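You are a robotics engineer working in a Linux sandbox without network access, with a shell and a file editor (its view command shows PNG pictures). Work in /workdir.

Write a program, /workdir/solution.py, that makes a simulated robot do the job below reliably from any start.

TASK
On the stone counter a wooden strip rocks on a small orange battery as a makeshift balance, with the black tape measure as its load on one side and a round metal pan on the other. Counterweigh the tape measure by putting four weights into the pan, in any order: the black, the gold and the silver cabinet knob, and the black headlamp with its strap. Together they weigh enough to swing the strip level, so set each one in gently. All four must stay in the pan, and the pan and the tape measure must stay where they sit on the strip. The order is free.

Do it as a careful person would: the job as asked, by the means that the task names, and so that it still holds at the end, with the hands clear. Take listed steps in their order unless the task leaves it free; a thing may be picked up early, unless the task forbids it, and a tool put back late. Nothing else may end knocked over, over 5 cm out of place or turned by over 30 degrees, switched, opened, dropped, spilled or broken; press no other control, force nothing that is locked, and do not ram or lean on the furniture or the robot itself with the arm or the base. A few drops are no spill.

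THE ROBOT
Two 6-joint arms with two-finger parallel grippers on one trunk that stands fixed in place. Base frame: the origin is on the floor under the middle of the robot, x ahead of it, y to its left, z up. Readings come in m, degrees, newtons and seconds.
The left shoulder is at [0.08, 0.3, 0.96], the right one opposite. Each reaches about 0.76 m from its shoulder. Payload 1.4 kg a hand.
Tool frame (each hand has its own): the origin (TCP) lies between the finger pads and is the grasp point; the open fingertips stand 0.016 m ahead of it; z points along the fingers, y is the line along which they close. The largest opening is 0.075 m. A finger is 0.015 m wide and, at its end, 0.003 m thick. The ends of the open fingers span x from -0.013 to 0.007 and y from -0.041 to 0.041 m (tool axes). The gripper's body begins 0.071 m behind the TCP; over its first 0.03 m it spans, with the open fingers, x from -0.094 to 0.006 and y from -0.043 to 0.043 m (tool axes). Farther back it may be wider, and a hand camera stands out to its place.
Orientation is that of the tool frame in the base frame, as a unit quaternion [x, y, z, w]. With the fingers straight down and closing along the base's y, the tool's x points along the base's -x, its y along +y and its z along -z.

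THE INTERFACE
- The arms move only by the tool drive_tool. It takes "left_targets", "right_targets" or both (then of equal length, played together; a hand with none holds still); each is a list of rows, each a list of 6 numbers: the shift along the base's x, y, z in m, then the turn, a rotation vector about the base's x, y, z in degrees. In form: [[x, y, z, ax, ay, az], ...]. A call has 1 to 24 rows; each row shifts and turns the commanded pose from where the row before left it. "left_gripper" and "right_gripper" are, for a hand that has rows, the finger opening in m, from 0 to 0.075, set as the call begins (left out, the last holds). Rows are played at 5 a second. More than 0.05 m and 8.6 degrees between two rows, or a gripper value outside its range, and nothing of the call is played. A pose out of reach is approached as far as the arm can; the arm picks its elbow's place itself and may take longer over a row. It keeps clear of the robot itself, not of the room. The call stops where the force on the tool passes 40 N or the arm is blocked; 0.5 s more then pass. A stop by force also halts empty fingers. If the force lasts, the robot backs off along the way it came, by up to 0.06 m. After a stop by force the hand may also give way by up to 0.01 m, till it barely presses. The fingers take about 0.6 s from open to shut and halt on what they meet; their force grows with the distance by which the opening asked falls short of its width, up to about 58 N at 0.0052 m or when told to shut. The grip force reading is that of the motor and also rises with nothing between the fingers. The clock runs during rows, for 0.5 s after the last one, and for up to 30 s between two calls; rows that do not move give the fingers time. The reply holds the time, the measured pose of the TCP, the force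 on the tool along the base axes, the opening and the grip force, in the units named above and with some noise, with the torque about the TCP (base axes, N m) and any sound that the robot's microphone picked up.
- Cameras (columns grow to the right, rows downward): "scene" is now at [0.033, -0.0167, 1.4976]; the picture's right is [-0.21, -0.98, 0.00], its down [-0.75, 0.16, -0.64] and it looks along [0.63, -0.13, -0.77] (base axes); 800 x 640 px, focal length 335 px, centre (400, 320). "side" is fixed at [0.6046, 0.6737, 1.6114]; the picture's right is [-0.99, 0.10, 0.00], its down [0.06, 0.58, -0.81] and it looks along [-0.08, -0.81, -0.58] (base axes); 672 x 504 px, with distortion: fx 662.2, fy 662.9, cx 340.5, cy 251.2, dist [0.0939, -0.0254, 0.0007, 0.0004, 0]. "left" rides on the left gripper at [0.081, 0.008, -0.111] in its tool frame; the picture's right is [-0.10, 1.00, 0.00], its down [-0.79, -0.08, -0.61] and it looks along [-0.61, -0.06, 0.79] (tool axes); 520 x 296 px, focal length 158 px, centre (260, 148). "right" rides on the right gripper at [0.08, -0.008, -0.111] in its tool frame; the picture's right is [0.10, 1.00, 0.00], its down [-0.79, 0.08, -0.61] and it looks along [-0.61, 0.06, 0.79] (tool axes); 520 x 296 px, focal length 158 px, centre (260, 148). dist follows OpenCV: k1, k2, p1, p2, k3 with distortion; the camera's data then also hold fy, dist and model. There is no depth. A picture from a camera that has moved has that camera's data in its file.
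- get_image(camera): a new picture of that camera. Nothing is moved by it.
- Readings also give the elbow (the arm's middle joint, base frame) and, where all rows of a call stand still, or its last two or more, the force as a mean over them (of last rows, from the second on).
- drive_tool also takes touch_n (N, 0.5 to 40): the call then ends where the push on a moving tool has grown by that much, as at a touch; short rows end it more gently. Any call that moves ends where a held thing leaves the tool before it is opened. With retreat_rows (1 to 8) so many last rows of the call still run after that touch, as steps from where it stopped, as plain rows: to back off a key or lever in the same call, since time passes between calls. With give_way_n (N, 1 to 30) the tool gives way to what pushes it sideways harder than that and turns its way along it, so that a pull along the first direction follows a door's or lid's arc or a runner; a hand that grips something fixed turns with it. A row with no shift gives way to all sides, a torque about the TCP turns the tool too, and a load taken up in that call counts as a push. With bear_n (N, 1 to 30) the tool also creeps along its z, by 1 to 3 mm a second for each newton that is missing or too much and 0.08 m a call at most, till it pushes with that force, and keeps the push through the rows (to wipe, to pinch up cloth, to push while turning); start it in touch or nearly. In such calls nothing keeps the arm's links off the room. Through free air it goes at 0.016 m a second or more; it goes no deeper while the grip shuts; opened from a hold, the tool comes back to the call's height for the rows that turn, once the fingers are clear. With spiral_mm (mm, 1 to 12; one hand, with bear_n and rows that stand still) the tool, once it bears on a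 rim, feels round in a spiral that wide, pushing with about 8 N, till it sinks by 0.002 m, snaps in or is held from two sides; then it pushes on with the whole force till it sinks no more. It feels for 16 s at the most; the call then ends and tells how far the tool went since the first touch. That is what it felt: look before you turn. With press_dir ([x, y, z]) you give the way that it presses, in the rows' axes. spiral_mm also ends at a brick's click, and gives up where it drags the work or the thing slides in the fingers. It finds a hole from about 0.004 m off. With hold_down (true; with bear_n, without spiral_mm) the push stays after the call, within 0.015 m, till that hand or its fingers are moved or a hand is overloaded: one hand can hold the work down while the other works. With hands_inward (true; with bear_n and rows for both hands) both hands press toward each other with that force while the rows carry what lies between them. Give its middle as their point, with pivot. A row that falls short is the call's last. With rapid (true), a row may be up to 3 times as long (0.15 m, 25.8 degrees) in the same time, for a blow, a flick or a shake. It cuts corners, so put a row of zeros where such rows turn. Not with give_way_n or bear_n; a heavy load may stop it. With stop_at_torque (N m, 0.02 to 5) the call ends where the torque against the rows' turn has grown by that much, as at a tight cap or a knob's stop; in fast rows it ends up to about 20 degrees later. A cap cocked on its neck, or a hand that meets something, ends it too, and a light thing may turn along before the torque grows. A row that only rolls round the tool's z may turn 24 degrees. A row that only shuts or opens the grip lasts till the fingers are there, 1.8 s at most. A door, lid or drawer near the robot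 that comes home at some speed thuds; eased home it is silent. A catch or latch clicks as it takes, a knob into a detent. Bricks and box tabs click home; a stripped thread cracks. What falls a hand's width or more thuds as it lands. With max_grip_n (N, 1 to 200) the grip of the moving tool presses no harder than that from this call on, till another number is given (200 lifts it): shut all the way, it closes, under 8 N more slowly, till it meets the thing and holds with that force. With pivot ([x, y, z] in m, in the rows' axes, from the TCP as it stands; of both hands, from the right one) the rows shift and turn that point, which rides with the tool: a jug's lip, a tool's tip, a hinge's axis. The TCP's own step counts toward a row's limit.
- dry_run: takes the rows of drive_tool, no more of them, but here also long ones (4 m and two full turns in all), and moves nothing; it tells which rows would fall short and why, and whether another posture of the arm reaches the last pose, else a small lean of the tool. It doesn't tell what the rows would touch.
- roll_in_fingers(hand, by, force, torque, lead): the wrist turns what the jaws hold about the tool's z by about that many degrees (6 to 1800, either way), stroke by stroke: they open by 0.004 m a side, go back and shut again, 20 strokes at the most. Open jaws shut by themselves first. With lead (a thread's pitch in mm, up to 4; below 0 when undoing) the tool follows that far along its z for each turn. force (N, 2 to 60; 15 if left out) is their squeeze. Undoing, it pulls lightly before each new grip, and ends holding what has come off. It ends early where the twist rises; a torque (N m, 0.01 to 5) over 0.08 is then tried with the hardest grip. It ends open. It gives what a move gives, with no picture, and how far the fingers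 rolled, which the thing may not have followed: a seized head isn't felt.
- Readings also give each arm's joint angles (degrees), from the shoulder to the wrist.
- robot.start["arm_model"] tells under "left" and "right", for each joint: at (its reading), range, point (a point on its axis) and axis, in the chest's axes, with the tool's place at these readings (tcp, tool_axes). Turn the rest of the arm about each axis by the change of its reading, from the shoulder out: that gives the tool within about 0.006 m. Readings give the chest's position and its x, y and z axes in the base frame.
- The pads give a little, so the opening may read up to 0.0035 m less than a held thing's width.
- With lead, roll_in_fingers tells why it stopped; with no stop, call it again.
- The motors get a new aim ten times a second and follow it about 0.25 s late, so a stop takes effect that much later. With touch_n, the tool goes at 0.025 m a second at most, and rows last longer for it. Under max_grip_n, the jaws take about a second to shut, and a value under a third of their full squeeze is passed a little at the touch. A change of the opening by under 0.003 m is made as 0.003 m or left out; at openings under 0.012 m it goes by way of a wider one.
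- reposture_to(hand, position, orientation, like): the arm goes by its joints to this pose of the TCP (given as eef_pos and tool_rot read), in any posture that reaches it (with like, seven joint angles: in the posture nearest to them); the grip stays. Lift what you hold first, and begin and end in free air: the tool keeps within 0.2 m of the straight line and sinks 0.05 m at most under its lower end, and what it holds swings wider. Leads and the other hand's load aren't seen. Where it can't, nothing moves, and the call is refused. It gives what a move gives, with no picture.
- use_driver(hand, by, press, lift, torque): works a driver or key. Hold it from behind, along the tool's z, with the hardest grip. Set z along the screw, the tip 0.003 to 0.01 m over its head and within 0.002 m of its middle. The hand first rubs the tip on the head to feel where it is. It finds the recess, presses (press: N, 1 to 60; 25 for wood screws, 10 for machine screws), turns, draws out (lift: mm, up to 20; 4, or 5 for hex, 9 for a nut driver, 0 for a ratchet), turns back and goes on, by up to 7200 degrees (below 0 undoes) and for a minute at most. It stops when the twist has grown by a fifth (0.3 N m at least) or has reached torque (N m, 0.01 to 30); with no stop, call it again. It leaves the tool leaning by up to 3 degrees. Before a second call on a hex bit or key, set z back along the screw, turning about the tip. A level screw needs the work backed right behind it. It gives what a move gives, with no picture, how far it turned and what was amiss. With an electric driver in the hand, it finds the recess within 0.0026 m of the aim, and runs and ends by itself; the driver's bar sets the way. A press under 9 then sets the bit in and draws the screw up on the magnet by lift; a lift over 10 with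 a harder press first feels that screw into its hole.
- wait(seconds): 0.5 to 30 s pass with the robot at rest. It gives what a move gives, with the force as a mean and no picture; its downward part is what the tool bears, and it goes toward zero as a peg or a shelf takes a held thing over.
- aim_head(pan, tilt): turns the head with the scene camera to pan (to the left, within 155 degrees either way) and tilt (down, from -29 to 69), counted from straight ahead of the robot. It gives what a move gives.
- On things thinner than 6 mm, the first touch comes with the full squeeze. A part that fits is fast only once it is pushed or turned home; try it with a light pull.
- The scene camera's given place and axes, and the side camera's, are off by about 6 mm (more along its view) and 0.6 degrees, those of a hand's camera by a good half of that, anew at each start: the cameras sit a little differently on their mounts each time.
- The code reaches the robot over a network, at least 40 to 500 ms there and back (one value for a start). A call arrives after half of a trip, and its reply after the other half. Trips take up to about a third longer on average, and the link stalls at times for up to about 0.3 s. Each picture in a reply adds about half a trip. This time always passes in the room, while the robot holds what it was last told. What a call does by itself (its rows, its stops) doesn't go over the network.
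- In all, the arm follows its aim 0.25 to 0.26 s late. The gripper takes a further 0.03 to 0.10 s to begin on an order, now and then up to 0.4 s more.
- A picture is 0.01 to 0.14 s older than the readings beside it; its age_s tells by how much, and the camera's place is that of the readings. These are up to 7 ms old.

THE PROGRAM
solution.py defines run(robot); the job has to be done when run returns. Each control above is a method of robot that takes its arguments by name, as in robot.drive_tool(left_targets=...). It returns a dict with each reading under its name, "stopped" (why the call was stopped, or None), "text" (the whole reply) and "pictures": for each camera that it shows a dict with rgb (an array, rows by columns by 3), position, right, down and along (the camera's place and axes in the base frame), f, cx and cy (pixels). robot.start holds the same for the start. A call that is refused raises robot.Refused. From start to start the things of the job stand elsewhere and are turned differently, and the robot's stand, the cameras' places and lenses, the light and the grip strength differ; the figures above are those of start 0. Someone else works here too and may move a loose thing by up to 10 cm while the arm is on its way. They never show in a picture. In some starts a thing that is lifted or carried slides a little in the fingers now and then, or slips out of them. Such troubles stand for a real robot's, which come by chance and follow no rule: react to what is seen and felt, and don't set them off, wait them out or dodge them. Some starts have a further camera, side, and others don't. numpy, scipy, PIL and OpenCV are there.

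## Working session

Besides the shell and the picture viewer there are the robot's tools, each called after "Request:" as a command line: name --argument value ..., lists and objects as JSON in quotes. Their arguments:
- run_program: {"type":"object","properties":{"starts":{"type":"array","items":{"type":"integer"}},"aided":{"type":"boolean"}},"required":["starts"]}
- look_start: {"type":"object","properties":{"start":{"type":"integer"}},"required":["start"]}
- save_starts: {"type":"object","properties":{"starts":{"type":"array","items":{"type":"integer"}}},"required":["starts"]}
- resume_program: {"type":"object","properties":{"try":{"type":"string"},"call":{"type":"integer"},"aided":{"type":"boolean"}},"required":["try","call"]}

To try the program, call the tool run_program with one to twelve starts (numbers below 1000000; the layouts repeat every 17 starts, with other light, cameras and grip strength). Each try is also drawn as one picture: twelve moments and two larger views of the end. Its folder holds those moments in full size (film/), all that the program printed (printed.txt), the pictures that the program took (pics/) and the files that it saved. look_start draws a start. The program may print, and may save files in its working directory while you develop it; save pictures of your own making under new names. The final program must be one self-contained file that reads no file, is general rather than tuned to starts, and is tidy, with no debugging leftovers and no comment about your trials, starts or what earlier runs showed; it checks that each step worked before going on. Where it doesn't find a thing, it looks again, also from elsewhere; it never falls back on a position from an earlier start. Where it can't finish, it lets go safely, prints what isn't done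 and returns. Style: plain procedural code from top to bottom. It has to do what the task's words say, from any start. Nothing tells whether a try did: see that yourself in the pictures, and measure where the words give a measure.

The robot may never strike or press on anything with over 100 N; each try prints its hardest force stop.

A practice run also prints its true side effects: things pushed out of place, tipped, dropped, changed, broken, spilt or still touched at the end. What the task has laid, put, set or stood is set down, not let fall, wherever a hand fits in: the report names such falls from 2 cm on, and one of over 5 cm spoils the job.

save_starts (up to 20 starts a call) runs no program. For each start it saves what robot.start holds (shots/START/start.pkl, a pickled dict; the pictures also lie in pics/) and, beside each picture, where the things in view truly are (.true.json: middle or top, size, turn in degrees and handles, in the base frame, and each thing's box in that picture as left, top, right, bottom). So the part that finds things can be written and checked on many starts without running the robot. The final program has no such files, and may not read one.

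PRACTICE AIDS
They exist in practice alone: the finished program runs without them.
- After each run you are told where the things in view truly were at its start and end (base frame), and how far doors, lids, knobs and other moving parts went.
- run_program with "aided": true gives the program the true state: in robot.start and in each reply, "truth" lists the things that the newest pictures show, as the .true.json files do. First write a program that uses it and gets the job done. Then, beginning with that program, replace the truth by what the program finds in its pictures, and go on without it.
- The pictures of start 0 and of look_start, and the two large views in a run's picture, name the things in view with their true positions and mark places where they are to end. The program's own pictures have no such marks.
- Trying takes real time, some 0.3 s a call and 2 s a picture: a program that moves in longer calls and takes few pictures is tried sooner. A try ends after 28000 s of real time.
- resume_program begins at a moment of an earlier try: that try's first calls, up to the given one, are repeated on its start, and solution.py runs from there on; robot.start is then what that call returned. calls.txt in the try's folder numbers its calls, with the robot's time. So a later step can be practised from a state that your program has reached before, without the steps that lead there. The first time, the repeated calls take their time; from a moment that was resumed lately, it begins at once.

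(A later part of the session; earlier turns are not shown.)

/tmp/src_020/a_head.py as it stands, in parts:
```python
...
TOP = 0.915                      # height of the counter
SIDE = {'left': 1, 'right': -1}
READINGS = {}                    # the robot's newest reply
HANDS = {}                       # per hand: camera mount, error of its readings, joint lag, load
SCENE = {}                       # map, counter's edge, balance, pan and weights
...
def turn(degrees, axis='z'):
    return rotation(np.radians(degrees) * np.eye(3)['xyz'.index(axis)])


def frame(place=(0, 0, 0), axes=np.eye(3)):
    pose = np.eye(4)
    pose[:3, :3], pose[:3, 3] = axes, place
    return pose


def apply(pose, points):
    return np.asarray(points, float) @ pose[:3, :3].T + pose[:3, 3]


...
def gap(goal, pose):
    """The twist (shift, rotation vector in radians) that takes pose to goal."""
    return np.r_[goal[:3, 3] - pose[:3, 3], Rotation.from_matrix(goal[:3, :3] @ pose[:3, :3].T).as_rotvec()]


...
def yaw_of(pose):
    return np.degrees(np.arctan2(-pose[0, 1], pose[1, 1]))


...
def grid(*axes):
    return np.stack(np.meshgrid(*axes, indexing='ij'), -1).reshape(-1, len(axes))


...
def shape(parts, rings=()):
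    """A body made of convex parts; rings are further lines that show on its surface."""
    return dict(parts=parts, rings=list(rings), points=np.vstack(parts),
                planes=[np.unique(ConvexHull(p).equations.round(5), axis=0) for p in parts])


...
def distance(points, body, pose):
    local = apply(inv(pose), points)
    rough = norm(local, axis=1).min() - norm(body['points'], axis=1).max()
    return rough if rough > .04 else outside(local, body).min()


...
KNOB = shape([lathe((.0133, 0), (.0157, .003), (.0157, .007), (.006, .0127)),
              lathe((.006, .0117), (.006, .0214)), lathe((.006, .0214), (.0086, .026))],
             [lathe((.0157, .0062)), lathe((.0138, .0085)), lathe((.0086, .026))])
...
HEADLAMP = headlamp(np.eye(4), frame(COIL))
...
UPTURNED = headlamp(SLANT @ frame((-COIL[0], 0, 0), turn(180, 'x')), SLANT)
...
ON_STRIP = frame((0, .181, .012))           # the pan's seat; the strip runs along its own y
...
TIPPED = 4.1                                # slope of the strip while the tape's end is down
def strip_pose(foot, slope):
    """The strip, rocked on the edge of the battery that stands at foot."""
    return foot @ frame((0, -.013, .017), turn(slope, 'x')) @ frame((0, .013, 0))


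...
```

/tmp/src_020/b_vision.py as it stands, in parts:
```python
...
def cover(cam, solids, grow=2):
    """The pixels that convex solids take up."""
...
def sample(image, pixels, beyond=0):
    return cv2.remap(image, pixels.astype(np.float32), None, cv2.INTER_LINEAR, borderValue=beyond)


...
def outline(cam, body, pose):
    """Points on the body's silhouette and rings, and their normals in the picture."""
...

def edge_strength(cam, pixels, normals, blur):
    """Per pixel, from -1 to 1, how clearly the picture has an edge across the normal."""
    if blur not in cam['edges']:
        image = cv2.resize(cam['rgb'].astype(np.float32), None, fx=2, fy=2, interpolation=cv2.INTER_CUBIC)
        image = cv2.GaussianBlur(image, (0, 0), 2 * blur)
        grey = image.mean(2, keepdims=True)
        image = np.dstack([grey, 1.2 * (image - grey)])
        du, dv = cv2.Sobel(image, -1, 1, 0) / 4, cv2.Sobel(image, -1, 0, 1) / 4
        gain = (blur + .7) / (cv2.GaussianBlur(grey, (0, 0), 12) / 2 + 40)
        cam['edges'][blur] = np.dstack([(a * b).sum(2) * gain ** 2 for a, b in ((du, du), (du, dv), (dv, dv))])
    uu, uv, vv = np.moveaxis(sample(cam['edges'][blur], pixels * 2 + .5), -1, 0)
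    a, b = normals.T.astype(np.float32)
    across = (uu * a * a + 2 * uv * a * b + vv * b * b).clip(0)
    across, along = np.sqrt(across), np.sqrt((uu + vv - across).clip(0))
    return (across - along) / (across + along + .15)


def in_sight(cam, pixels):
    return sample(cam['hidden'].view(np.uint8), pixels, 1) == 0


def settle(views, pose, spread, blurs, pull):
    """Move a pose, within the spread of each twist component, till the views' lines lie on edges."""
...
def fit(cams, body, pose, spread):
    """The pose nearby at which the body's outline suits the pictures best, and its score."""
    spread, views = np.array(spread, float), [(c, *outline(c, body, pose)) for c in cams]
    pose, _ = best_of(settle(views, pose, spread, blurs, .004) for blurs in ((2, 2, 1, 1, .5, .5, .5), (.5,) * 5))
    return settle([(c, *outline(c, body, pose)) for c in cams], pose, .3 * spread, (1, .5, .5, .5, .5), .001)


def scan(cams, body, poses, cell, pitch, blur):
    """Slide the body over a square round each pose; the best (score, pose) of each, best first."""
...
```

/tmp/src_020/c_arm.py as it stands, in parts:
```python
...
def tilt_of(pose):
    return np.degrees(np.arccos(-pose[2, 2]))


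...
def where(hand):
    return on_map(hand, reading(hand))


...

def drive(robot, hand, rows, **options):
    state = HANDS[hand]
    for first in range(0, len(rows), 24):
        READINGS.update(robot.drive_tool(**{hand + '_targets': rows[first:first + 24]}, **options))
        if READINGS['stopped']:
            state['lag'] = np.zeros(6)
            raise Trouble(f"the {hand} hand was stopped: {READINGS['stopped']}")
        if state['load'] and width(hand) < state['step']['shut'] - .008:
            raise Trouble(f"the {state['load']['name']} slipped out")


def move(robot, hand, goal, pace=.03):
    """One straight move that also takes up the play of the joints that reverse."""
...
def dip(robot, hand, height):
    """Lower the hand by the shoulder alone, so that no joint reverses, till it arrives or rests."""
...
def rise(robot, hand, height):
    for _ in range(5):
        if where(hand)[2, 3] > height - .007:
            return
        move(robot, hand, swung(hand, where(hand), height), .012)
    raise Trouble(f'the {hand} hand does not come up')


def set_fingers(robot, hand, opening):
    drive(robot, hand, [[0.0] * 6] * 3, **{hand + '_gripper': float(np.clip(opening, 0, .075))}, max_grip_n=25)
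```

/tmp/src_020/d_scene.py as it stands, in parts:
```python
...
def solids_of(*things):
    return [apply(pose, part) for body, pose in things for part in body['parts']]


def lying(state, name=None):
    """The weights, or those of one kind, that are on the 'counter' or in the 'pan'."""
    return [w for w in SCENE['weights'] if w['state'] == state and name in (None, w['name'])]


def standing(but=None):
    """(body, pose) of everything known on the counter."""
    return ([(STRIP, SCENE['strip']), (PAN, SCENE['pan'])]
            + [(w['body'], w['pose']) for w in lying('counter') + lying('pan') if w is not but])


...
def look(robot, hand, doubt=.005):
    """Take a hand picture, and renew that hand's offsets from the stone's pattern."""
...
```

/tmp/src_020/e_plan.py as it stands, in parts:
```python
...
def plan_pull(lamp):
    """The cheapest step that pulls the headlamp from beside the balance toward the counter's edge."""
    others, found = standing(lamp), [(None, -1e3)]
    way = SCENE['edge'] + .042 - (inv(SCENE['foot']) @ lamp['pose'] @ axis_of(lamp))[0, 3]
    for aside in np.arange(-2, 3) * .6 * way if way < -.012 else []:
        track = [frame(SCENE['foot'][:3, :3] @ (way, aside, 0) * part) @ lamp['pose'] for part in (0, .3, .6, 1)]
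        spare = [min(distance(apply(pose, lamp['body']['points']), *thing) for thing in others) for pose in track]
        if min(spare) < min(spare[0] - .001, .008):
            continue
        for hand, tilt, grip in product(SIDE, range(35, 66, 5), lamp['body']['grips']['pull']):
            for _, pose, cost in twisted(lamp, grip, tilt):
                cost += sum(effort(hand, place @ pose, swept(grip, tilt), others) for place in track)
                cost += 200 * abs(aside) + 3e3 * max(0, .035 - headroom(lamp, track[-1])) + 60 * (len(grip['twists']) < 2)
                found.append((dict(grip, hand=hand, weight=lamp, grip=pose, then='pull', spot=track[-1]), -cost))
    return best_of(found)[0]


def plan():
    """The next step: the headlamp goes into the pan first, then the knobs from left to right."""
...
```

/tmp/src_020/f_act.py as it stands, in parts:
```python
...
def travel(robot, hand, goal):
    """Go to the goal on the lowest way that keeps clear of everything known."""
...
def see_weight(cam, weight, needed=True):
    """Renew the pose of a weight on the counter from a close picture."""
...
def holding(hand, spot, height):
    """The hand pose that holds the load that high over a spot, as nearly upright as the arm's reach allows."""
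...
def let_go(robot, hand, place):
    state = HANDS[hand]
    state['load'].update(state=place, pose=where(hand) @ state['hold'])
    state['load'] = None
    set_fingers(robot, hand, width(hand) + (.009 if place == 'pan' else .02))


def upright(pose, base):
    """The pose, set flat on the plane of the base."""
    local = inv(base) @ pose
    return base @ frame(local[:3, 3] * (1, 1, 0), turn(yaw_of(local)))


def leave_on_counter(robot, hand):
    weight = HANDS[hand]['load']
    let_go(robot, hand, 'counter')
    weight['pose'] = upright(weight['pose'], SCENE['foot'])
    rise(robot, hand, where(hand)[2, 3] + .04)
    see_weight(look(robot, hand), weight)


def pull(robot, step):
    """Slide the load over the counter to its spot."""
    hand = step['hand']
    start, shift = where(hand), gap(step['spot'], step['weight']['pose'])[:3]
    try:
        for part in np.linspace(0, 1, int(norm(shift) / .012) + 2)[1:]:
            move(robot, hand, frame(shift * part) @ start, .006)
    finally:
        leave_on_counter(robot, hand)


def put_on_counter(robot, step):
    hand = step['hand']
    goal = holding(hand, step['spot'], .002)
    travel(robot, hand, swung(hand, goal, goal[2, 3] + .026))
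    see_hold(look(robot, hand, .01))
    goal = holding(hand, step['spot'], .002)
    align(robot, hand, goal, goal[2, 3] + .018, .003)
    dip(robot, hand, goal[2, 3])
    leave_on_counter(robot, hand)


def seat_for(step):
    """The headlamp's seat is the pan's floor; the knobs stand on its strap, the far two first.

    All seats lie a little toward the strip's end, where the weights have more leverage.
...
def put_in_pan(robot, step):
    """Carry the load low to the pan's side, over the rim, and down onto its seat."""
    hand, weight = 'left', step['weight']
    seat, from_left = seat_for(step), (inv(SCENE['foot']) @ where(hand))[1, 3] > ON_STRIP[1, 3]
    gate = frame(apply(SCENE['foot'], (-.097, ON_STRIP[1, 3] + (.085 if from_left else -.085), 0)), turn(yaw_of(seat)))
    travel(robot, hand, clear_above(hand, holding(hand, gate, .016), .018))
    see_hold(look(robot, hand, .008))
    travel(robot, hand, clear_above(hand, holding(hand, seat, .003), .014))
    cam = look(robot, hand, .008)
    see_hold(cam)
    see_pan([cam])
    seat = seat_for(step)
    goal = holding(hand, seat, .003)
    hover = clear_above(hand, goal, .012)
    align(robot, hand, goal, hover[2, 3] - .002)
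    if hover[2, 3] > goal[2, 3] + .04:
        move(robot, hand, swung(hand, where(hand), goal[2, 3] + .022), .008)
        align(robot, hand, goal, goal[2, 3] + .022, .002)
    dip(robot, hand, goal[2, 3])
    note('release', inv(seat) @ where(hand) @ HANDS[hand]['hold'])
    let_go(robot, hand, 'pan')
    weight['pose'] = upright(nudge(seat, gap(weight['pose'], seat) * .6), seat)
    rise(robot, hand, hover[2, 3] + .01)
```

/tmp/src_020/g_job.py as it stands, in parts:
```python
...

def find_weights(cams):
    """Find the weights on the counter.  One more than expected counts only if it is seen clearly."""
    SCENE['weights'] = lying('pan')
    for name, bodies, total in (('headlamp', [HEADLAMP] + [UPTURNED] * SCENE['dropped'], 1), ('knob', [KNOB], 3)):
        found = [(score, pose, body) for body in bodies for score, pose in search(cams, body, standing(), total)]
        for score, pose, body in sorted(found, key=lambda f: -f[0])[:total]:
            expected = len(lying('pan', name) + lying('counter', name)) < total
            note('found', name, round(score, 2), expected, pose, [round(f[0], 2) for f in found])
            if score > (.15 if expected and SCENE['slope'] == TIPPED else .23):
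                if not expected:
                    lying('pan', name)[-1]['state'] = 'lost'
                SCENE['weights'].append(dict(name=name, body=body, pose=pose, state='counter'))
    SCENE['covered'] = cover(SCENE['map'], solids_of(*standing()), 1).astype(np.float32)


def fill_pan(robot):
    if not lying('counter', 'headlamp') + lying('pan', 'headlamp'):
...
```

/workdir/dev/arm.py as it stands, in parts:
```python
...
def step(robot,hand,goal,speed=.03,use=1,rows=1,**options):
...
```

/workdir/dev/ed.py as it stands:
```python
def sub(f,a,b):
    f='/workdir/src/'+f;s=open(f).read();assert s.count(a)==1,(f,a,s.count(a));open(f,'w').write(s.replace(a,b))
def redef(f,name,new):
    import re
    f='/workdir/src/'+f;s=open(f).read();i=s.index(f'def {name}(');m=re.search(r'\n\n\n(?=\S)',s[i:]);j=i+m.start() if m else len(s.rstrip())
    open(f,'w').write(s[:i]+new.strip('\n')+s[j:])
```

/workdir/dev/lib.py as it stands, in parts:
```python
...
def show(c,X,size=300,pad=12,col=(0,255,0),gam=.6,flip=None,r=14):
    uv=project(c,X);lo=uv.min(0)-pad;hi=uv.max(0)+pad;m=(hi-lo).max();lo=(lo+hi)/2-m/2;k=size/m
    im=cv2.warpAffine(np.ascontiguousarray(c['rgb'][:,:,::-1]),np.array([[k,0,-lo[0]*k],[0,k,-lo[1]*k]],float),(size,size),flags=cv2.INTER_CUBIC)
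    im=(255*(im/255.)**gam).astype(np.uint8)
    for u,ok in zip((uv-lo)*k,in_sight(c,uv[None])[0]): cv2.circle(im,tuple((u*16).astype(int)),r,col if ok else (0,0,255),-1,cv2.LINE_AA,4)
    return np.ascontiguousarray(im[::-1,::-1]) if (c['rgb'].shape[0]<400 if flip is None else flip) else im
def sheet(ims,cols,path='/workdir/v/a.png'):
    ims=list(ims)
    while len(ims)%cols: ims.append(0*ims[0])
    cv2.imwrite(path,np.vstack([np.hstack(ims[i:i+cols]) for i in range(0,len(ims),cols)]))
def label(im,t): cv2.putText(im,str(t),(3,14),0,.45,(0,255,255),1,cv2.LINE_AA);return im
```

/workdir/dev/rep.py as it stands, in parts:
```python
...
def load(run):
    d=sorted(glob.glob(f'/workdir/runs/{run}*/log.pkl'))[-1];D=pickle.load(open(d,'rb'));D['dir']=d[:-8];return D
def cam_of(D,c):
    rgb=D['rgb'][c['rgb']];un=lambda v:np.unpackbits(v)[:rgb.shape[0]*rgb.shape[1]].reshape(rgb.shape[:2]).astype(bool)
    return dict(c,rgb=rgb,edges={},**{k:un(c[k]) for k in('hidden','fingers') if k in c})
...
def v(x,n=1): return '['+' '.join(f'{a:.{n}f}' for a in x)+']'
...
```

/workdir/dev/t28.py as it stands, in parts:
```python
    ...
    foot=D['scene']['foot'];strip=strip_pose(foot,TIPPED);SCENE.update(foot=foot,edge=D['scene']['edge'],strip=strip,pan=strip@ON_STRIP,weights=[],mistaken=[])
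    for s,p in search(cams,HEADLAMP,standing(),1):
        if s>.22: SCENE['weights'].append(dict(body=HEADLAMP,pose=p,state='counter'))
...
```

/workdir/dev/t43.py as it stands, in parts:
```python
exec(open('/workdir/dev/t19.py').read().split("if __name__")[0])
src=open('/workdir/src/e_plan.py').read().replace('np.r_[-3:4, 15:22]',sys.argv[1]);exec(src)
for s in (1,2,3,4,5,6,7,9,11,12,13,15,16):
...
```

```bash
cd /workdir && cat > dev/t48.py <<'E'
exec(open('/workdir/dev/rep.py').read().split("if __name__")[0])
for d in sorted(glob.glob(f'/workdir/runs/{sys.argv[1]}/log.pkl')):
    L=pickle.load(open(d,'rb'))['log']
    for i,e in enumerate(L):
        if e[0]=='note' and e[2][0]=='TROUBLE' and ('left the tool' in e[2][1] or 'slipped' in e[2][1]):
            st=[x[2][1:] for x in L[:i] if x[0]=='note' and x[2][0]=='step'][-1];g=[x for x in L[:i] if x[0]=='note' and x[2][0]=='miss'][-1]
            print(d.split('/')[-2],round(e[1]),st,'miss',g[2][1],e[2][1][:50])
            for x in L[:i+4]:
                if x[1] and x[1]>g[1]:
                    if x[0]=='move': print('   move',round(x[1],1),v(x[4][:3,3]*1e3,0),f'h{yaw_of(x[4]):.0f} t{tilt_of(x[4]):.0f}',x[5],'w',x[6])
                    if x[0]=='fit': print('   fit',x[2],round(x[7],2),v(gap(x[6],x[5])*U))
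                    if x[0]=='note' and x[2][0]=='width': print('  ',x[2])
                    if x[0]=='text': print('   STOP',[l for l in x[3].split('\n') if l.startswith((st[0]+'_eef',st[0]+'_grip')) or 'heard' in l or 'sound' in l])
            T=[x for x in L[i:] if x[0]=='truth' and x[2]=='scene'][0]
            print('   after',[(t['centre'],t['yaw'],t['tilt']) for t in T[3] if t['name'].endswith(st[1])])
E
python3 dev/t48.py "020_*" | cut -c1-190
```

```text
020_start53 146 ('left', 'headlamp', 'pan') miss [ 0.1  0.8 -2.6] the left hand was stopped: stopped in row 5 (left 
   ('width', 0.0448)
   move 131.9 [583 115 960] h-39 t49 [-3.2, -0.6, -3.9] w 0.0448
   move 133.0 [584 114 974] h-39 t51 [-1.8, 0.3, -2.3] w 0.0448
   fit see_hold 0.38 [0.3 1.0 -0.1 1.0 0.1 -1.5]
   move 138.1 [585 115 956] h-9 t50 [-4.8, 3.1, -2.0] w 0.0448
   fit see_hold 0.33 [-0.3 0.2 -0.1 -0.2 0.1 0.5]
   STOP ['left_eef_pos: [0.5733, 0.1136, 1.0775]', 'left_gripper_width: 0.0151', 'left_grip_force: 0.1']
   move 150.6 [575 121 1109] h-9 t55 [-3.3, 1.0, -3.9] w 0.0
   after [([0.594, 0.111, 0.95], 84.0, 28)]
020_start56 157 ('right', 'headlamp', 'counter') miss [-1.7  0.3 -1.2] the right hand was stopped: stopped in row 12 (rig
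   ('width', 0.0645)
   move 147.2 [538 67 960] h65 t50 [9.7, 6.0, 2.1] w 0.0645
   fit see_hold 0.48 [-4.2 0.3 1.5 0.4 1.6 -0.5]
   STOP ['right_eef_pos: [0.545, 0.0362, 0.9779]', 'right_gripper_width: 0.0399', 'right_grip_force: 0.1']
   move 160.8 [541 24 1011] h-2 t58 [6.1, 5.7, 1.9] w 0.0
   after [([0.555, 0.034, 0.933], 121.0, 0)]
020_start56 246 ('left', 'headlamp', 'pan') miss [-0.5  0.9  1.2] the left hand was stopped: stopped in row 7 (left 
   ('width', 0.0447)
   move 236.0 [569 47 962] h29 t64 [-1.1, 1.7, -3.4] w 0.0447
   fit see_hold 0.55 [-0.4 0.2 -0.5 0.4 1.9 -0.0]
   move 240.1 [571 63 955] h-13 t65 [5.3, -3.2, -1.2] w 0.0447
   fit see_hold 0.51 [0.1 -0.3 0.3 -0.1 -0.5 0.2]
   move 243.7 [571 62 1054] h-13 t65 [-4.5, 1.0, -3.9] w 0.0447
   STOP ['left_eef_pos: [0.6769, 0.1473, 1.0649]', 'left_gripper_width: 0.0211', 'left_grip_force: 0.1']
   move 250.5 [656 146 1111] h-14 t76 [8.9, -2.1, 2.0] w 0.0003
   after [([0.665, 0.145, 0.979], 76.0, 4)]
020_start57 337 ('right', 'knob', 'counter') miss [2.6 0.  1.9] the right hand was stopped: stopped in row 1 (righ
   STOP ['right_eef_pos: [0.5668, -0.2733, 0.9338]', 'right_gripper_width: 0.0163', 'right_grip_force: 23.5']
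   move 341.6 [559 -276 988] h-0 t51 [-1.7, -0.9, -2.9] w 0.0163
   after [([0.661, 0.173, 1.002], -51.0, 4), ([0.653, 0.137, 1.0], 137.0, 4), ([0.28, -0.48, 0.986], 112.0, 34)]
```

```bash
cd /workdir && python3 dev/rep.py 020_start48 0 520 "note" | grep -v "miss\|width\|release\|found headlamp" | cut -c1-135; python3 dev/rep.py 018_start42 140 142 fit | cut -c1-100; python3 - <<'E'
exec(open('/workdir/dev/rep.py').read().split("if __name__")[0])
D=load('020_start53');e=[e for e in D['log'] if e[0]=='fit' and e[2]=='see_pan' and len(e[3])>1 and e[1]>150][0]
ims=[show(cam_of(D,c),apply(frame((.6,.111,TOP+.01)),HEADLAMP['points']*1.2),240,r=0) for c in e[3]]
D=load('020_start48');E=[e for e in D['log'] if e[0]=='fit' and e[2]=='see_weight' and e[7]<.19]
for e in E[:3]:
    c=cam_of(D,e[3][0]);ims.append(label(show(c,outline(c,KNOB,e[6])[0],240,pad=50,r=8),f'{e[1]:.0f}'))
last=None
for e in D['log']:
    if e[0]=='truth' and e[2]=='scene': print(round(e[1]),[t['centre'] for t in e[3] if 'knob' in t['name']])
sheet(ims,4)
E
```

```text
37 NOTE survey 5
37 NOTE found knob 0.37 True [504.8 -41.1 915.0 0.0 -0.0 0.2] [np.float64(0.37), np.float64(0.33), np.float64(0.18)]
37 NOTE found knob 0.33 True [555.9 -107.6 915.0 0.0 -0.0 0.2] [np.float64(0.37), np.float64(0.33), np.float64(0.18)]
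37 NOTE found knob 0.18 True [708.8 301.8 915.0 0.0 -0.0 0.2] [np.float64(0.37), np.float64(0.33), np.float64(0.18)]
37 NOTE step left headlamp pan
116 NOTE step left knob pan
126 NOTE TROUBLE the knob is not seen where it was
169 NOTE survey 5
169 NOTE found knob 0.36 True [505.3 -40.9 915.0 0.0 -0.0 0.2] [np.float64(0.36), np.float64(0.32), np.float64(0.15)]
169 NOTE found knob 0.32 True [557.2 -107.8 915.0 0.0 -0.0 0.2] [np.float64(0.36), np.float64(0.32), np.float64(0.15)]
169 NOTE found knob 0.15 True [521.6 331.9 915.0 0.0 -0.0 0.2] [np.float64(0.36), np.float64(0.32), np.float64(0.15)]
169 NOTE step left knob pan
250 NOTE step left knob pan
334 NOTE survey 5
334 NOTE found knob 0.16 True [471.8 258.6 915.0 0.0 -0.0 0.2] [np.float64(0.16), np.float64(0.16), np.float64(0.15)]
334 NOTE found knob 0.16 False [497.8 282.2 915.0 0.0 -0.0 0.2] [np.float64(0.16), np.float64(0.16), np.float64(0.15)]
334 NOTE found knob 0.15 False [559.8 271.4 915.0 0.0 -0.0 0.2] [np.float64(0.16), np.float64(0.16), np.float64(0.15)]
334 NOTE step left knob pan
371 NOTE TROUBLE the knob is not seen where it was
407 NOTE survey 5
407 NOTE found knob 0.17 True [720.3 312.0 915.0 0.0 -0.0 0.2] [np.float64(0.17), np.float64(0.16), np.float64(0.16)]
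407 NOTE found knob 0.16 False [503.7 261.8 915.0 0.0 -0.0 0.2] [np.float64(0.17), np.float64(0.16), np.float64(0.16)]
407 NOTE found knob 0.16 False [584.5 240.1 915.0 0.0 -0.0 0.2] [np.float64(0.17), np.float64(0.16), np.float64(0.16)]
407 NOTE step left knob pan
445 NOTE TROUBLE the knob is not seen where it was
482 NOTE survey 5
482 NOTE found knob 0.23 True [552.7 -187.5 915.0 0.0 -0.0 0.2] [np.float64(0.23), np.float64(0.16), np.float64(0.15)]
482 NOTE found knob 0.16 False [503.6 263.2 915.0 0.0 -0.0 0.2] [np.float64(0.23), np.float64(0.16), np.float64(0.15)]
482 NOTE found knob 0.15 False [521.5 332.0 915.0 0.0 -0.0 0.2] [np.float64(0.23), np.float64(0.16), np.float64(0.15)]
482 NOTE step right knob counter
141   fit see_pan PAN 0.39 [16.3 8.8 1.1 0.0 0.0 0.0]
141   fit see_pan PAN 0.04 [-5.9 -3.0 0.7 0.0 0.0 0.0]
141   fit see_pan PAN 0.08 [0.3 2.2 -2.9 0.0 0.0 0.0]
9 [[0.5, -0.036, 0.928], [0.552, -0.103, 0.928], [0.547, -0.182, 0.928]]
9 [[0.5, -0.036, 0.928], [0.552, -0.103, 0.928], [0.547, -0.182, 0.928]]
146 [[0.5, -0.036, 0.928], [0.552, -0.103, 0.928], [0.547, -0.182, 0.928]]
313 [[0.617, 0.174, 1.002], [0.604, 0.139, 1.0], [0.547, -0.182, 0.928]]
382 [[0.617, 0.174, 1.002], [0.604, 0.139, 1.0], [0.547, -0.182, 0.928]]
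458 [[0.617, 0.174, 1.002], [0.604, 0.139, 1.0], [0.547, -0.182, 0.928]]
638 [[0.617, 0.177, 0.989], [0.604, 0.143, 0.988], [0.582, 0.166, 0.988]]
```

View /workdir/v/a.png

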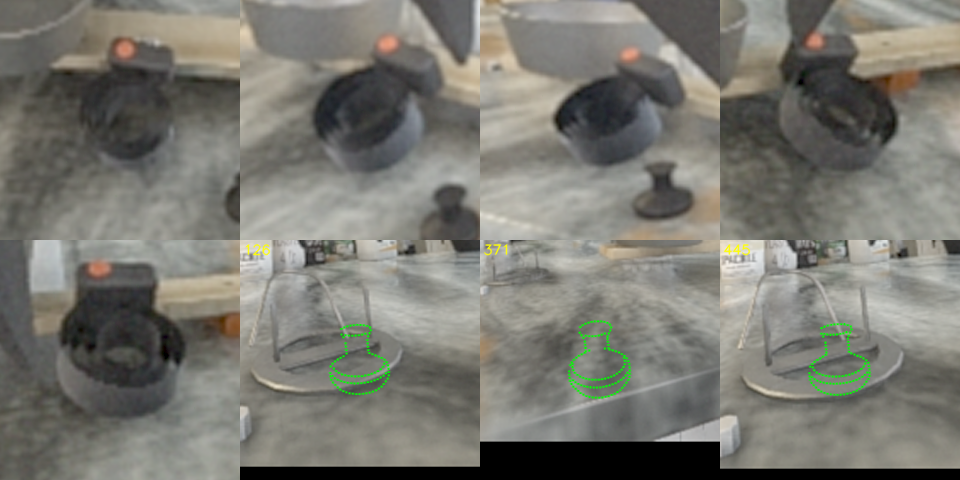

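```bash
cd /workdir && cat > dev/t49.py <<'E'
exec(open('/workdir/dev/rep.py').read().split("if __name__")[0])
D=load('020_start48');S={}
for e in D['log']:
    if e[0]=='fit' and e[2]=='see_pan' and len(e[3])>1: S.setdefault(e[1],e)
ims=[]
for t,e in list(S.items())[:5]:
    cams=[cam_of(D,c) for c in e[3]];SCENE.update(D['scene'],weights=[],mistaken=[]);SCENE['strip']=strip_pose(SCENE['foot'],TIPPED);SCENE['pan']=e[6]
    cams=[dict(cam, hidden=cam['hidden'] | cover(cam, solids_of(*standing()), 0)) for cam in cams]
    P=frame((.5527,-.1875,TOP));s,p=scan(cams,KNOB,[P],.01,.001,.5)[0]
    places=[SCENE['foot']@frame((x,y,0)) for x,y in grid(np.arange(SCENE['edge']+.025,.12,.03),np.arange(-.33,.42,.03))]
    R=scan(cams,KNOB,places,.03,.0025,1);rank=[(i,round(r[0],3)) for i,r in enumerate(R) if norm(gap(r[1],P)[:2])<.006]
    print(round(t),f'{s:.3f}',v(p[:2,3]*1e3),'per cam',[round(scan([c],KNOB,[p],.003,.001,.5)[0][0],2) for c in cams],'coarse rank',rank,[round(R[i][0],3) for i in(0,3,8,15,30)])
    if len(ims)<10 and t>200 or not ims: ims+=[show(c,outline(c,KNOB,p)[0],200,pad=8,r=6) for c in cams]
sheet(ims,5)
E
python3 dev/t49.py | sed 's/np.float64//g'
```

```text
37 0.225 [552.2 -186.0] per cam [(0.16), (0.15), (0.19), (0.19), (0.14)] coarse rank [(44, (0.129))] [(0.317), (0.231), (0.17), (0.156), (0.144)]
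169 0.222 [553.2 -187.0] per cam [(0.18), (0.15), (0.19), (0.17), (0.13)] coarse rank [(39, (0.134))] [(0.325), (0.226), (0.16), (0.156), (0.143)]
334 0.202 [553.2 -187.0] per cam [(0.17), (0.16), (0.14), (0.15), (0.11)] coarse rank [(48, (0.123))] [(0.223), (0.176), (0.165), (0.155), (0.143)]
407 0.203 [553.2 -188.0] per cam [(0.18), (0.13), (0.17), (0.15), (0.14)] coarse rank [(47, (0.128))] [(0.244), (0.172), (0.164), (0.154), (0.14)]
482 0.228 [553.2 -187.0] per cam [(0.18), (0.17), (0.2), (0.2), (0.13)] coarse rank [(17, (0.149))] [(0.218), (0.184), (0.162), (0.15), (0.14)]
```

View /workdir/v/a.png

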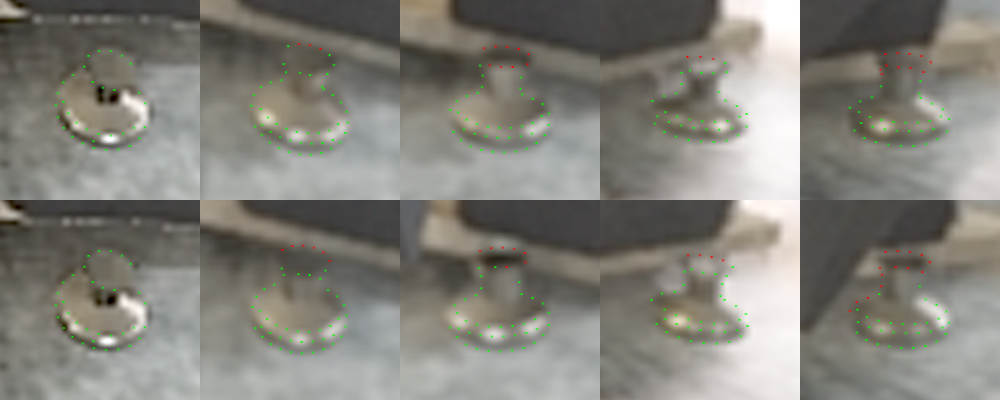

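```bash
cd /workdir && python3 - <<'E'
exec(open('/workdir/dev/ed.py').read())
redef('b_vision.py','edge_strength','''
def edge_strength(cam, pixels, normals, blur):
    """Per pixel, from -1 to 1, how clearly the picture has an edge across the normal."""
    zoom = 2 if blur <= 1 else 1
    if blur not in cam['edges']:
        grey = cam['rgb'].mean(2, dtype=np.float32)
        slopes = np.zeros((zoom * grey.shape[0], zoom * grey.shape[1], 3), np.float32)
        for layer in [grey] + [1.2 * (colour - grey) for colour in np.moveaxis(cam['rgb'], 2, 0)]:
            layer = cv2.resize(layer, None, fx=zoom, fy=zoom, interpolation=cv2.INTER_CUBIC)
            layer = cv2.GaussianBlur(layer, (0, 0), zoom * blur)
            du, dv = cv2.Sobel(layer, -1, 1, 0), cv2.Sobel(layer, -1, 0, 1)
            for k, (a, b) in enumerate(((du, du), (du, dv), (dv, dv))):
                slopes[..., k] += a * b
        light = cv2.resize(cv2.GaussianBlur(grey, (0, 0), 6), None, fx=zoom, fy=zoom)[..., None]
        slopes *= (zoom / 8 * (blur + .7) / (light / 2 + 40)) ** 2
        cam['edges'][blur] = slopes
    uu, uv, vv = np.moveaxis(sample(cam['edges'][blur], (pixels + .5) * zoom - .5), -1, 0)
    a, b = normals.T.astype(np.float32)
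    across = (uu * a * a + 2 * uv * a * b + vv * b * b).clip(0)
    across, along = np.sqrt(across), np.sqrt((uu + vv - across).clip(0))
    return (across - along) / (across + along + .15)
''')
redef('c_arm.py','set_fingers','''
def set_fingers(robot, hand, opening):
    order = {hand + '_targets': [[0.0] * 6] * 3, hand + '_gripper': float(np.clip(opening, 0, .075))}
    for _ in range(2):
        READINGS.update(robot.drive_tool(**order, max_grip_n=25))
        if not READINGS['stopped']:
            return
''')
sub('c_arm.py','def drive(robot, hand, rows, **options):','def drive(robot, hand, rows):')
sub('c_arm.py','rows[first:first + 24]}, **options))','rows[first:first + 24]}))')
redef('d_scene.py','search','''
def search(cams, body, lean, count):
    """The best places for a body, flat on the counter or leaning on the strip: (score, pose), best first."""
    knob, others = body is KNOB, standing()
    cell, pitch, blur, yaws = (.03, .0025, 1, [0]) if knob else (.07, .005, 1.5, np.arange(0, 360, 20))
    rows, places = [-.065] if lean else np.arange(SCENE['edge'] + .01 + cell / 2, .04, cell), []
    for x, y, yaw in grid(rows, np.arange(-.33, .42, cell), yaws):
        axes = turn(-lean, 'y') @ turn(yaw)
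        places.append(SCENE['foot'] @ frame((x, y, -(body['points'] @ axes[2]).min()), axes))
    cams = [dict(cam, hidden=cam['hidden'] | cover(cam, solids_of(*others), 0)) for cam in cams]
    places = [pose for _, pose in scan(cams, body, places, cell, pitch, blur)
              if all(distance(apply(pose, [(0, 0, .004), (0, 0, .02)]), *thing) > .012 for thing in others)]
    if knob:
        places = [pose for _, pose in scan(cams, body, places[:100], .007, .001, .5)]
    spread, found, best = (.003, .003, .002, .1, .1, .1) if lean else (.003, .003, 0, 0, 0, 0 if knob else .15), [], []
    for pose in places[:6 + 3 * count]:
        pose, _ = fit(cams, body, pose, spread)
        doubts = sum(norm(pose[:3, 3] - place) < .012 for place in SCENE['mistaken']) if knob else .5 * (lean > 0)
        found.append((scan(cams, body, [pose], .0015, .0005, .5)[0][0] - .05 * doubts, pose))
    for score, pose in sorted(found, key=lambda f: -f[0]):
        if all(norm(gap(pose, other)[:2]) > .028 for _, other in best):
            best.append((score, pose))
    return best[:count]
''')
redef('g_job.py','find_weights','''
def find_weights(cams):
    """Find the weights on the counter.  A faint one, or one more than expected, has to score higher."""
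    SCENE['weights'] = lying('pan')
    lamp_rests = list(product((HEADLAMP, UPTURNED), (0, 24, 40))) if SCENE['dropped'] else [(HEADLAMP, 0)]
    for name, rests, total in (('headlamp', lamp_rests, 1), ('knob', [(KNOB, 0)], 3)):
        found = [(score, pose, body) for body, lean in rests for score, pose in search(cams, body, lean, total)]
        for score, pose, body in sorted(found, key=lambda f: -f[0])[:total]:
            expected = len(lying('pan', name) + lying('counter', name)) < total
            note('found', name, round(score, 2), expected, pose, v_([f[0] for f in found]))
            if score > (.23 if not expected or SCENE['slope'] < TIPPED else .19 if lying('counter') else .15):
                if not expected:
                    lying('pan', name)[-1]['state'] = 'lost'
                SCENE['weights'].append(dict(name=name, body=body, pose=pose, state='counter'))
    SCENE['covered'] = cover(SCENE['map'], solids_of(*standing()), 1).astype(np.float32)
'''.replace("v_([f[0] for f in found])","np.round([f[0] for f in found], 2)"))
sub('g_job.py','''            pull(robot, step)
            continue
''','''            pull(robot, step)
            return
''')
sub('e_plan.py',"product(SIDE, range(35, 66, 5), lamp","product(SIDE, range(15, 66, 5), lamp")
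redef('f_act.py','leave_on_counter','''
def slide(robot, hand, shift):
    start = where(hand)
    for part in np.linspace(0, 1, int(norm(shift) / .012) + 2)[1:]:
        move(robot, hand, frame(shift * part) @ start, .006)
''')
redef('f_act.py','pull','''
def pull(robot, step):
    """Slide the load over the counter to its spot."""
    try:
        slide(robot, step['hand'], gap(step['spot'], step['weight']['pose'])[:3])
    finally:
        let_go(robot, step['hand'], 'counter')
''')
sub('f_act.py',"""    hand = step['hand']
    goal = holding(hand, step['spot'], .002)
    travel(""","""    hand, weight = step['hand'], step['weight']
    goal = holding(hand, step['spot'], .002)
    travel(""")
sub('f_act.py',"""    leave_on_counter(robot, hand)
""","""    let_go(robot, hand, 'counter')
    weight['pose'] = upright(weight['pose'], SCENE['foot'])
    rise(robot, hand, goal[2, 3] + .04)
    see_weight(look(robot, hand), weight)
""")
sub('f_act.py',"(-.097, ON_STRIP","(-.108, ON_STRIP")
sub('f_act.py',"""    dip(robot, hand, goal[2, 3])
    note('release'""","""    dip(robot, hand, goal[2, 3])
    astray = gap(SCENE['strip'] @ ON_STRIP, SCENE['pan'])[:3] * (1, 1, 0)
    note('astray', np.round(astray * 1e3))
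    if weight['name'] == 'headlamp' and norm(astray) > .012:      # a fall has knocked the pan: ease it back
        slide(robot, hand, astray)
        SCENE['pan'], seat = frame(astray) @ SCENE['pan'], frame(astray) @ seat
    note('release'""")
E
sed -i 's/search(cams,HEADLAMP,standing(),1)/search(cams,HEADLAMP,0,1)/; s/search(cams,KNOB,standing(),3)/search(cams,KNOB,0,3)/' dev/t47.py; python3 dev/t47.py
cat > dev/t46.py <<'E'
exec(open('/workdir/dev/rep.py').read().split("if __name__")[0])
def note(*a): print('  ',a[1],a[2],v(gap(a[4],np.eye(4))*U,0),a[5])
for arg in sys.argv[1:]:
    run,t,dropped=arg.split(':');D=load(run);S=[e for e in D['log'] if e[0]=='fit' and e[2]=='see_pan' and len(e[3])>1]
    e=min(S,key=lambda e:abs(e[1]-int(t)));cams=[cam_of(D,c) for c in e[3]];SCENE.update(D['scene'],weights=[],mistaken=[],dropped=int(dropped),slope=TIPPED,map=cams[0]);SCENE['strip']=strip_pose(SCENE['foot'],TIPPED);SCENE['pan']=e[6]
    print(arg);t0=time.time();find_weights(cams);print('  ',round(time.time()-t0),'s')
    if '53' in run:
        for h in SIDE: HANDS[h]=dict(offsets=np.zeros(18),load=None)
        p=plan();G=p['weight']['pose']@p['grip'];print(p['then'],p['hand'],p['at'],v(G[:3,3]*1e3),yaw_of(G),tilt_of(G),G[2,1],v(p['spot'][:3,3]*1e3))
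E
(python3 dev/t46.py 020_start53:174:1 018_start42:141:1 020_start48:37:0 > /tmp/a.txt 2>&1 & python3 dev/t46.py 020_start56:180:1 020_start56:270:1 020_start48:334:0 > /tmp/b.txt 2>&1; wait); cat /tmp/a.txt /tmp/b.txt | cut -c1-160
```

```text
import 81 MB ['20839'] 1
load 108 MB ['23189'] 1
pan 236 MB ['58977'] 1
lamp 239 MB ['59374'] 15
knob 239 MB ['59374'] 21
020_start53:174:1
   headlamp 0.3 [615 107 936 7 -26 -8] [0.13 0.3  0.29 0.12 0.26 0.24]
   knob 0.36 [547 26 915 -0 -0 -1] [0.36 0.32 0.26]
   knob 0.32 [562 -36 915 -0 -0 -1] [0.36 0.32 0.26]
   knob 0.26 [587 -140 915 -0 -0 -1] [0.36 0.32 0.26]
   61 s
pull left (-0.0165, 0, 0.0234) [589.9 108.6 949.6] -15.369775155844312 40.67778364531875 0.2231266599420334 [563.8 139.4 935.7]
018_start42:141:1
   headlamp 0.31 [559 121 915 0 -0 128] [0.19 0.08 0.07 0.31 0.08 0.07]
   knob 0.38 [555 -162 915 0 -0 -0] [0.38 0.36 0.28]
   knob 0.36 [577 -28 915 0 -0 -0] [0.38 0.36 0.28]
   knob 0.28 [572 -303 915 0 -0 -0] [0.38 0.36 0.28]
   65 s
020_start48:37:0
   headlamp 0.35 [507 82 915 -0 0 -86] [0.35]
   knob 0.37 [505 -41 915 0 -0 0] [0.37 0.33 0.23]
   knob 0.33 [556 -108 915 0 -0 0] [0.37 0.33 0.23]
   knob 0.23 [552 -186 915 0 -0 0] [0.37 0.33 0.23]
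   16 s
020_start56:180:1
   headlamp 0.35 [552 37 915 0 -0 29] [0.35 0.09 0.09 0.21 0.1  0.1 ]
   knob 0.41 [535 -134 915 0 0 -0] [0.41 0.38 0.34]
   knob 0.38 [576 -75 915 0 0 -0] [0.41 0.38 0.34]
   knob 0.34 [561 -266 915 0 0 -0] [0.41 0.38 0.34]
   67 s
020_start56:270:1
   headlamp 0.18 [510 281 915 -0 0 -180] [0.18 0.13 0.1  0.18 0.13 0.11]
   knob 0.41 [534 -134 915 0 0 -0] [0.41 0.39 0.35]
   knob 0.39 [576 -75 915 0 0 -0] [0.41 0.39 0.35]
   knob 0.35 [561 -266 915 0 0 -0] [0.41 0.39 0.35]
   65 s
020_start48:334:0
   headlamp 0.16 [520 370 915 0 -0 138] [0.16]
   knob 0.2 [552 -186 915 0 -0 0] [0.2  0.16 0.16]
   knob 0.16 [498 282 915 0 -0 0] [0.2  0.16 0.16]
   knob 0.16 [587 375 915 0 -0 0] [0.2  0.16 0.16]
   15 s
```

```bash
cd /workdir; ls; wc -l src/*; cat dev/build.sh; cat dev/hooks.py; cat dev/resume_hook.py
```

```text
__pycache__
dev
pics
runs
shots
solution.py
src
start0
v
  140 src/a_head.py
  219 src/b_vision.py
  174 src/c_arm.py
   97 src/d_scene.py
  164 src/e_plan.py
  253 src/f_act.py
  123 src/g_job.py
 1170 total
#!/bin/bash
cd /workdir; cat src/[a-y]_*.py "$@" > solution.py; python3 -m py_compile solution.py && wc -l solution.py


# ---- development hooks
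import pickle as _pickle
_LOG=[]
def note(*a): _LOG.append(('note',READINGS.get('t'),a))
def _strip(c): return {k:(np.packbits(v) if k in('hidden','fingers') else v) for k,v in c.items() if k!='edges'}
_CAMS={}
def _cid(c):
    if id(c['rgb']) not in _CAMS: _CAMS[id(c['rgb'])]=c['rgb']
    return id(c['rgb'])
def _slim(c): return dict({k:v for k,v in _strip(c).items() if k!='rgb'},rgb=_cid(c))
def _name(b): return [k for k,v in globals().items() if v is b][0]
_fit,_look,_move,_snap=fit,look,move,snap
def fit(cams,body,pose,spread):
    import sys
    T,s=_fit(cams,body,pose,spread);f=sys._getframe(1).f_code.co_name
    if f=='measure': f=sys._getframe(2).f_code.co_name
    if f!='search': _LOG.append(('fit',READINGS['t'],f,[_slim(c) for c in cams],_name(body),pose,T,s))
    return T,s
def look(robot,hand,*a,**k):
    e=where(hand);c=_look(robot,hand,*a,**k)
    _LOG.append(('look',READINGS['t'],hand,_slim(c),gap(where(hand),e),where(hand),width(hand),reading(hand)));return c
def move(robot,hand,goal,*a,**k):
    _move(robot,hand,goal,*a,**k);_LOG.append(('move',READINGS['t'],hand,goal,where(hand),READINGS[hand+'_ft_force'],width(hand)))
_drive=drive
def drive(robot,hand,rows,**k):
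    w=lambda:np.r_[READINGS[hand+'_ft_force'],READINGS[hand+'_moment']]
    a,w0,lag=reading(hand),w(),HANDS[hand]['lag'];_drive(robot,hand,rows,**k)
    _LOG.append(('drive',READINGS['t'],hand,a,reading(hand),np.sum(rows,0),len(rows),w0,w(),lag,bool(HANDS[hand]['load']),bool(k)))
class _Robot:
    def __init__(s,r): s._r=r;s.start=r.start;s.Refused=r.Refused
    def __getattr__(s,n):
        def call(**k):
            r=getattr(s._r,n)(**k)
            if r.get('truth') and n=='get_image': _LOG.append(('truth',READINGS.get('t'),k['camera'],r['truth']))
            if r.get('stopped') or 'sound' in r['text'] or 'heard' in r['text']: _LOG.append(('text',r.get('t'),r['stopped'],r['text']))
            return r
        return call
_run=run
def run(robot):
    try: _run(_Robot(robot))
    finally: _pickle.dump(dict(log=_LOG,rgb=_CAMS,scene={k:v for k,v in SCENE.items() if k in('foot','edge','pan','strip')},mount={h:HANDS[h]['mount'] for h in HANDS}),open('log.pkl','wb'))

_map=map_counter
def map_counter(robot):
    _map(robot);SCENE['dropped']=True
_run2=run
def run(robot):
    class R(_Robot): pass
    r=R(robot)
    for h in SIDE: robot.drive_tool(**{h+'_targets':[[0.]*6]*4,h+'_gripper':.075})
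    r.start=dict(robot.wait(seconds=.5),pictures={h:robot.get_image(camera=h)['pictures'][h] for h in SIDE})
    _run2(r)
```

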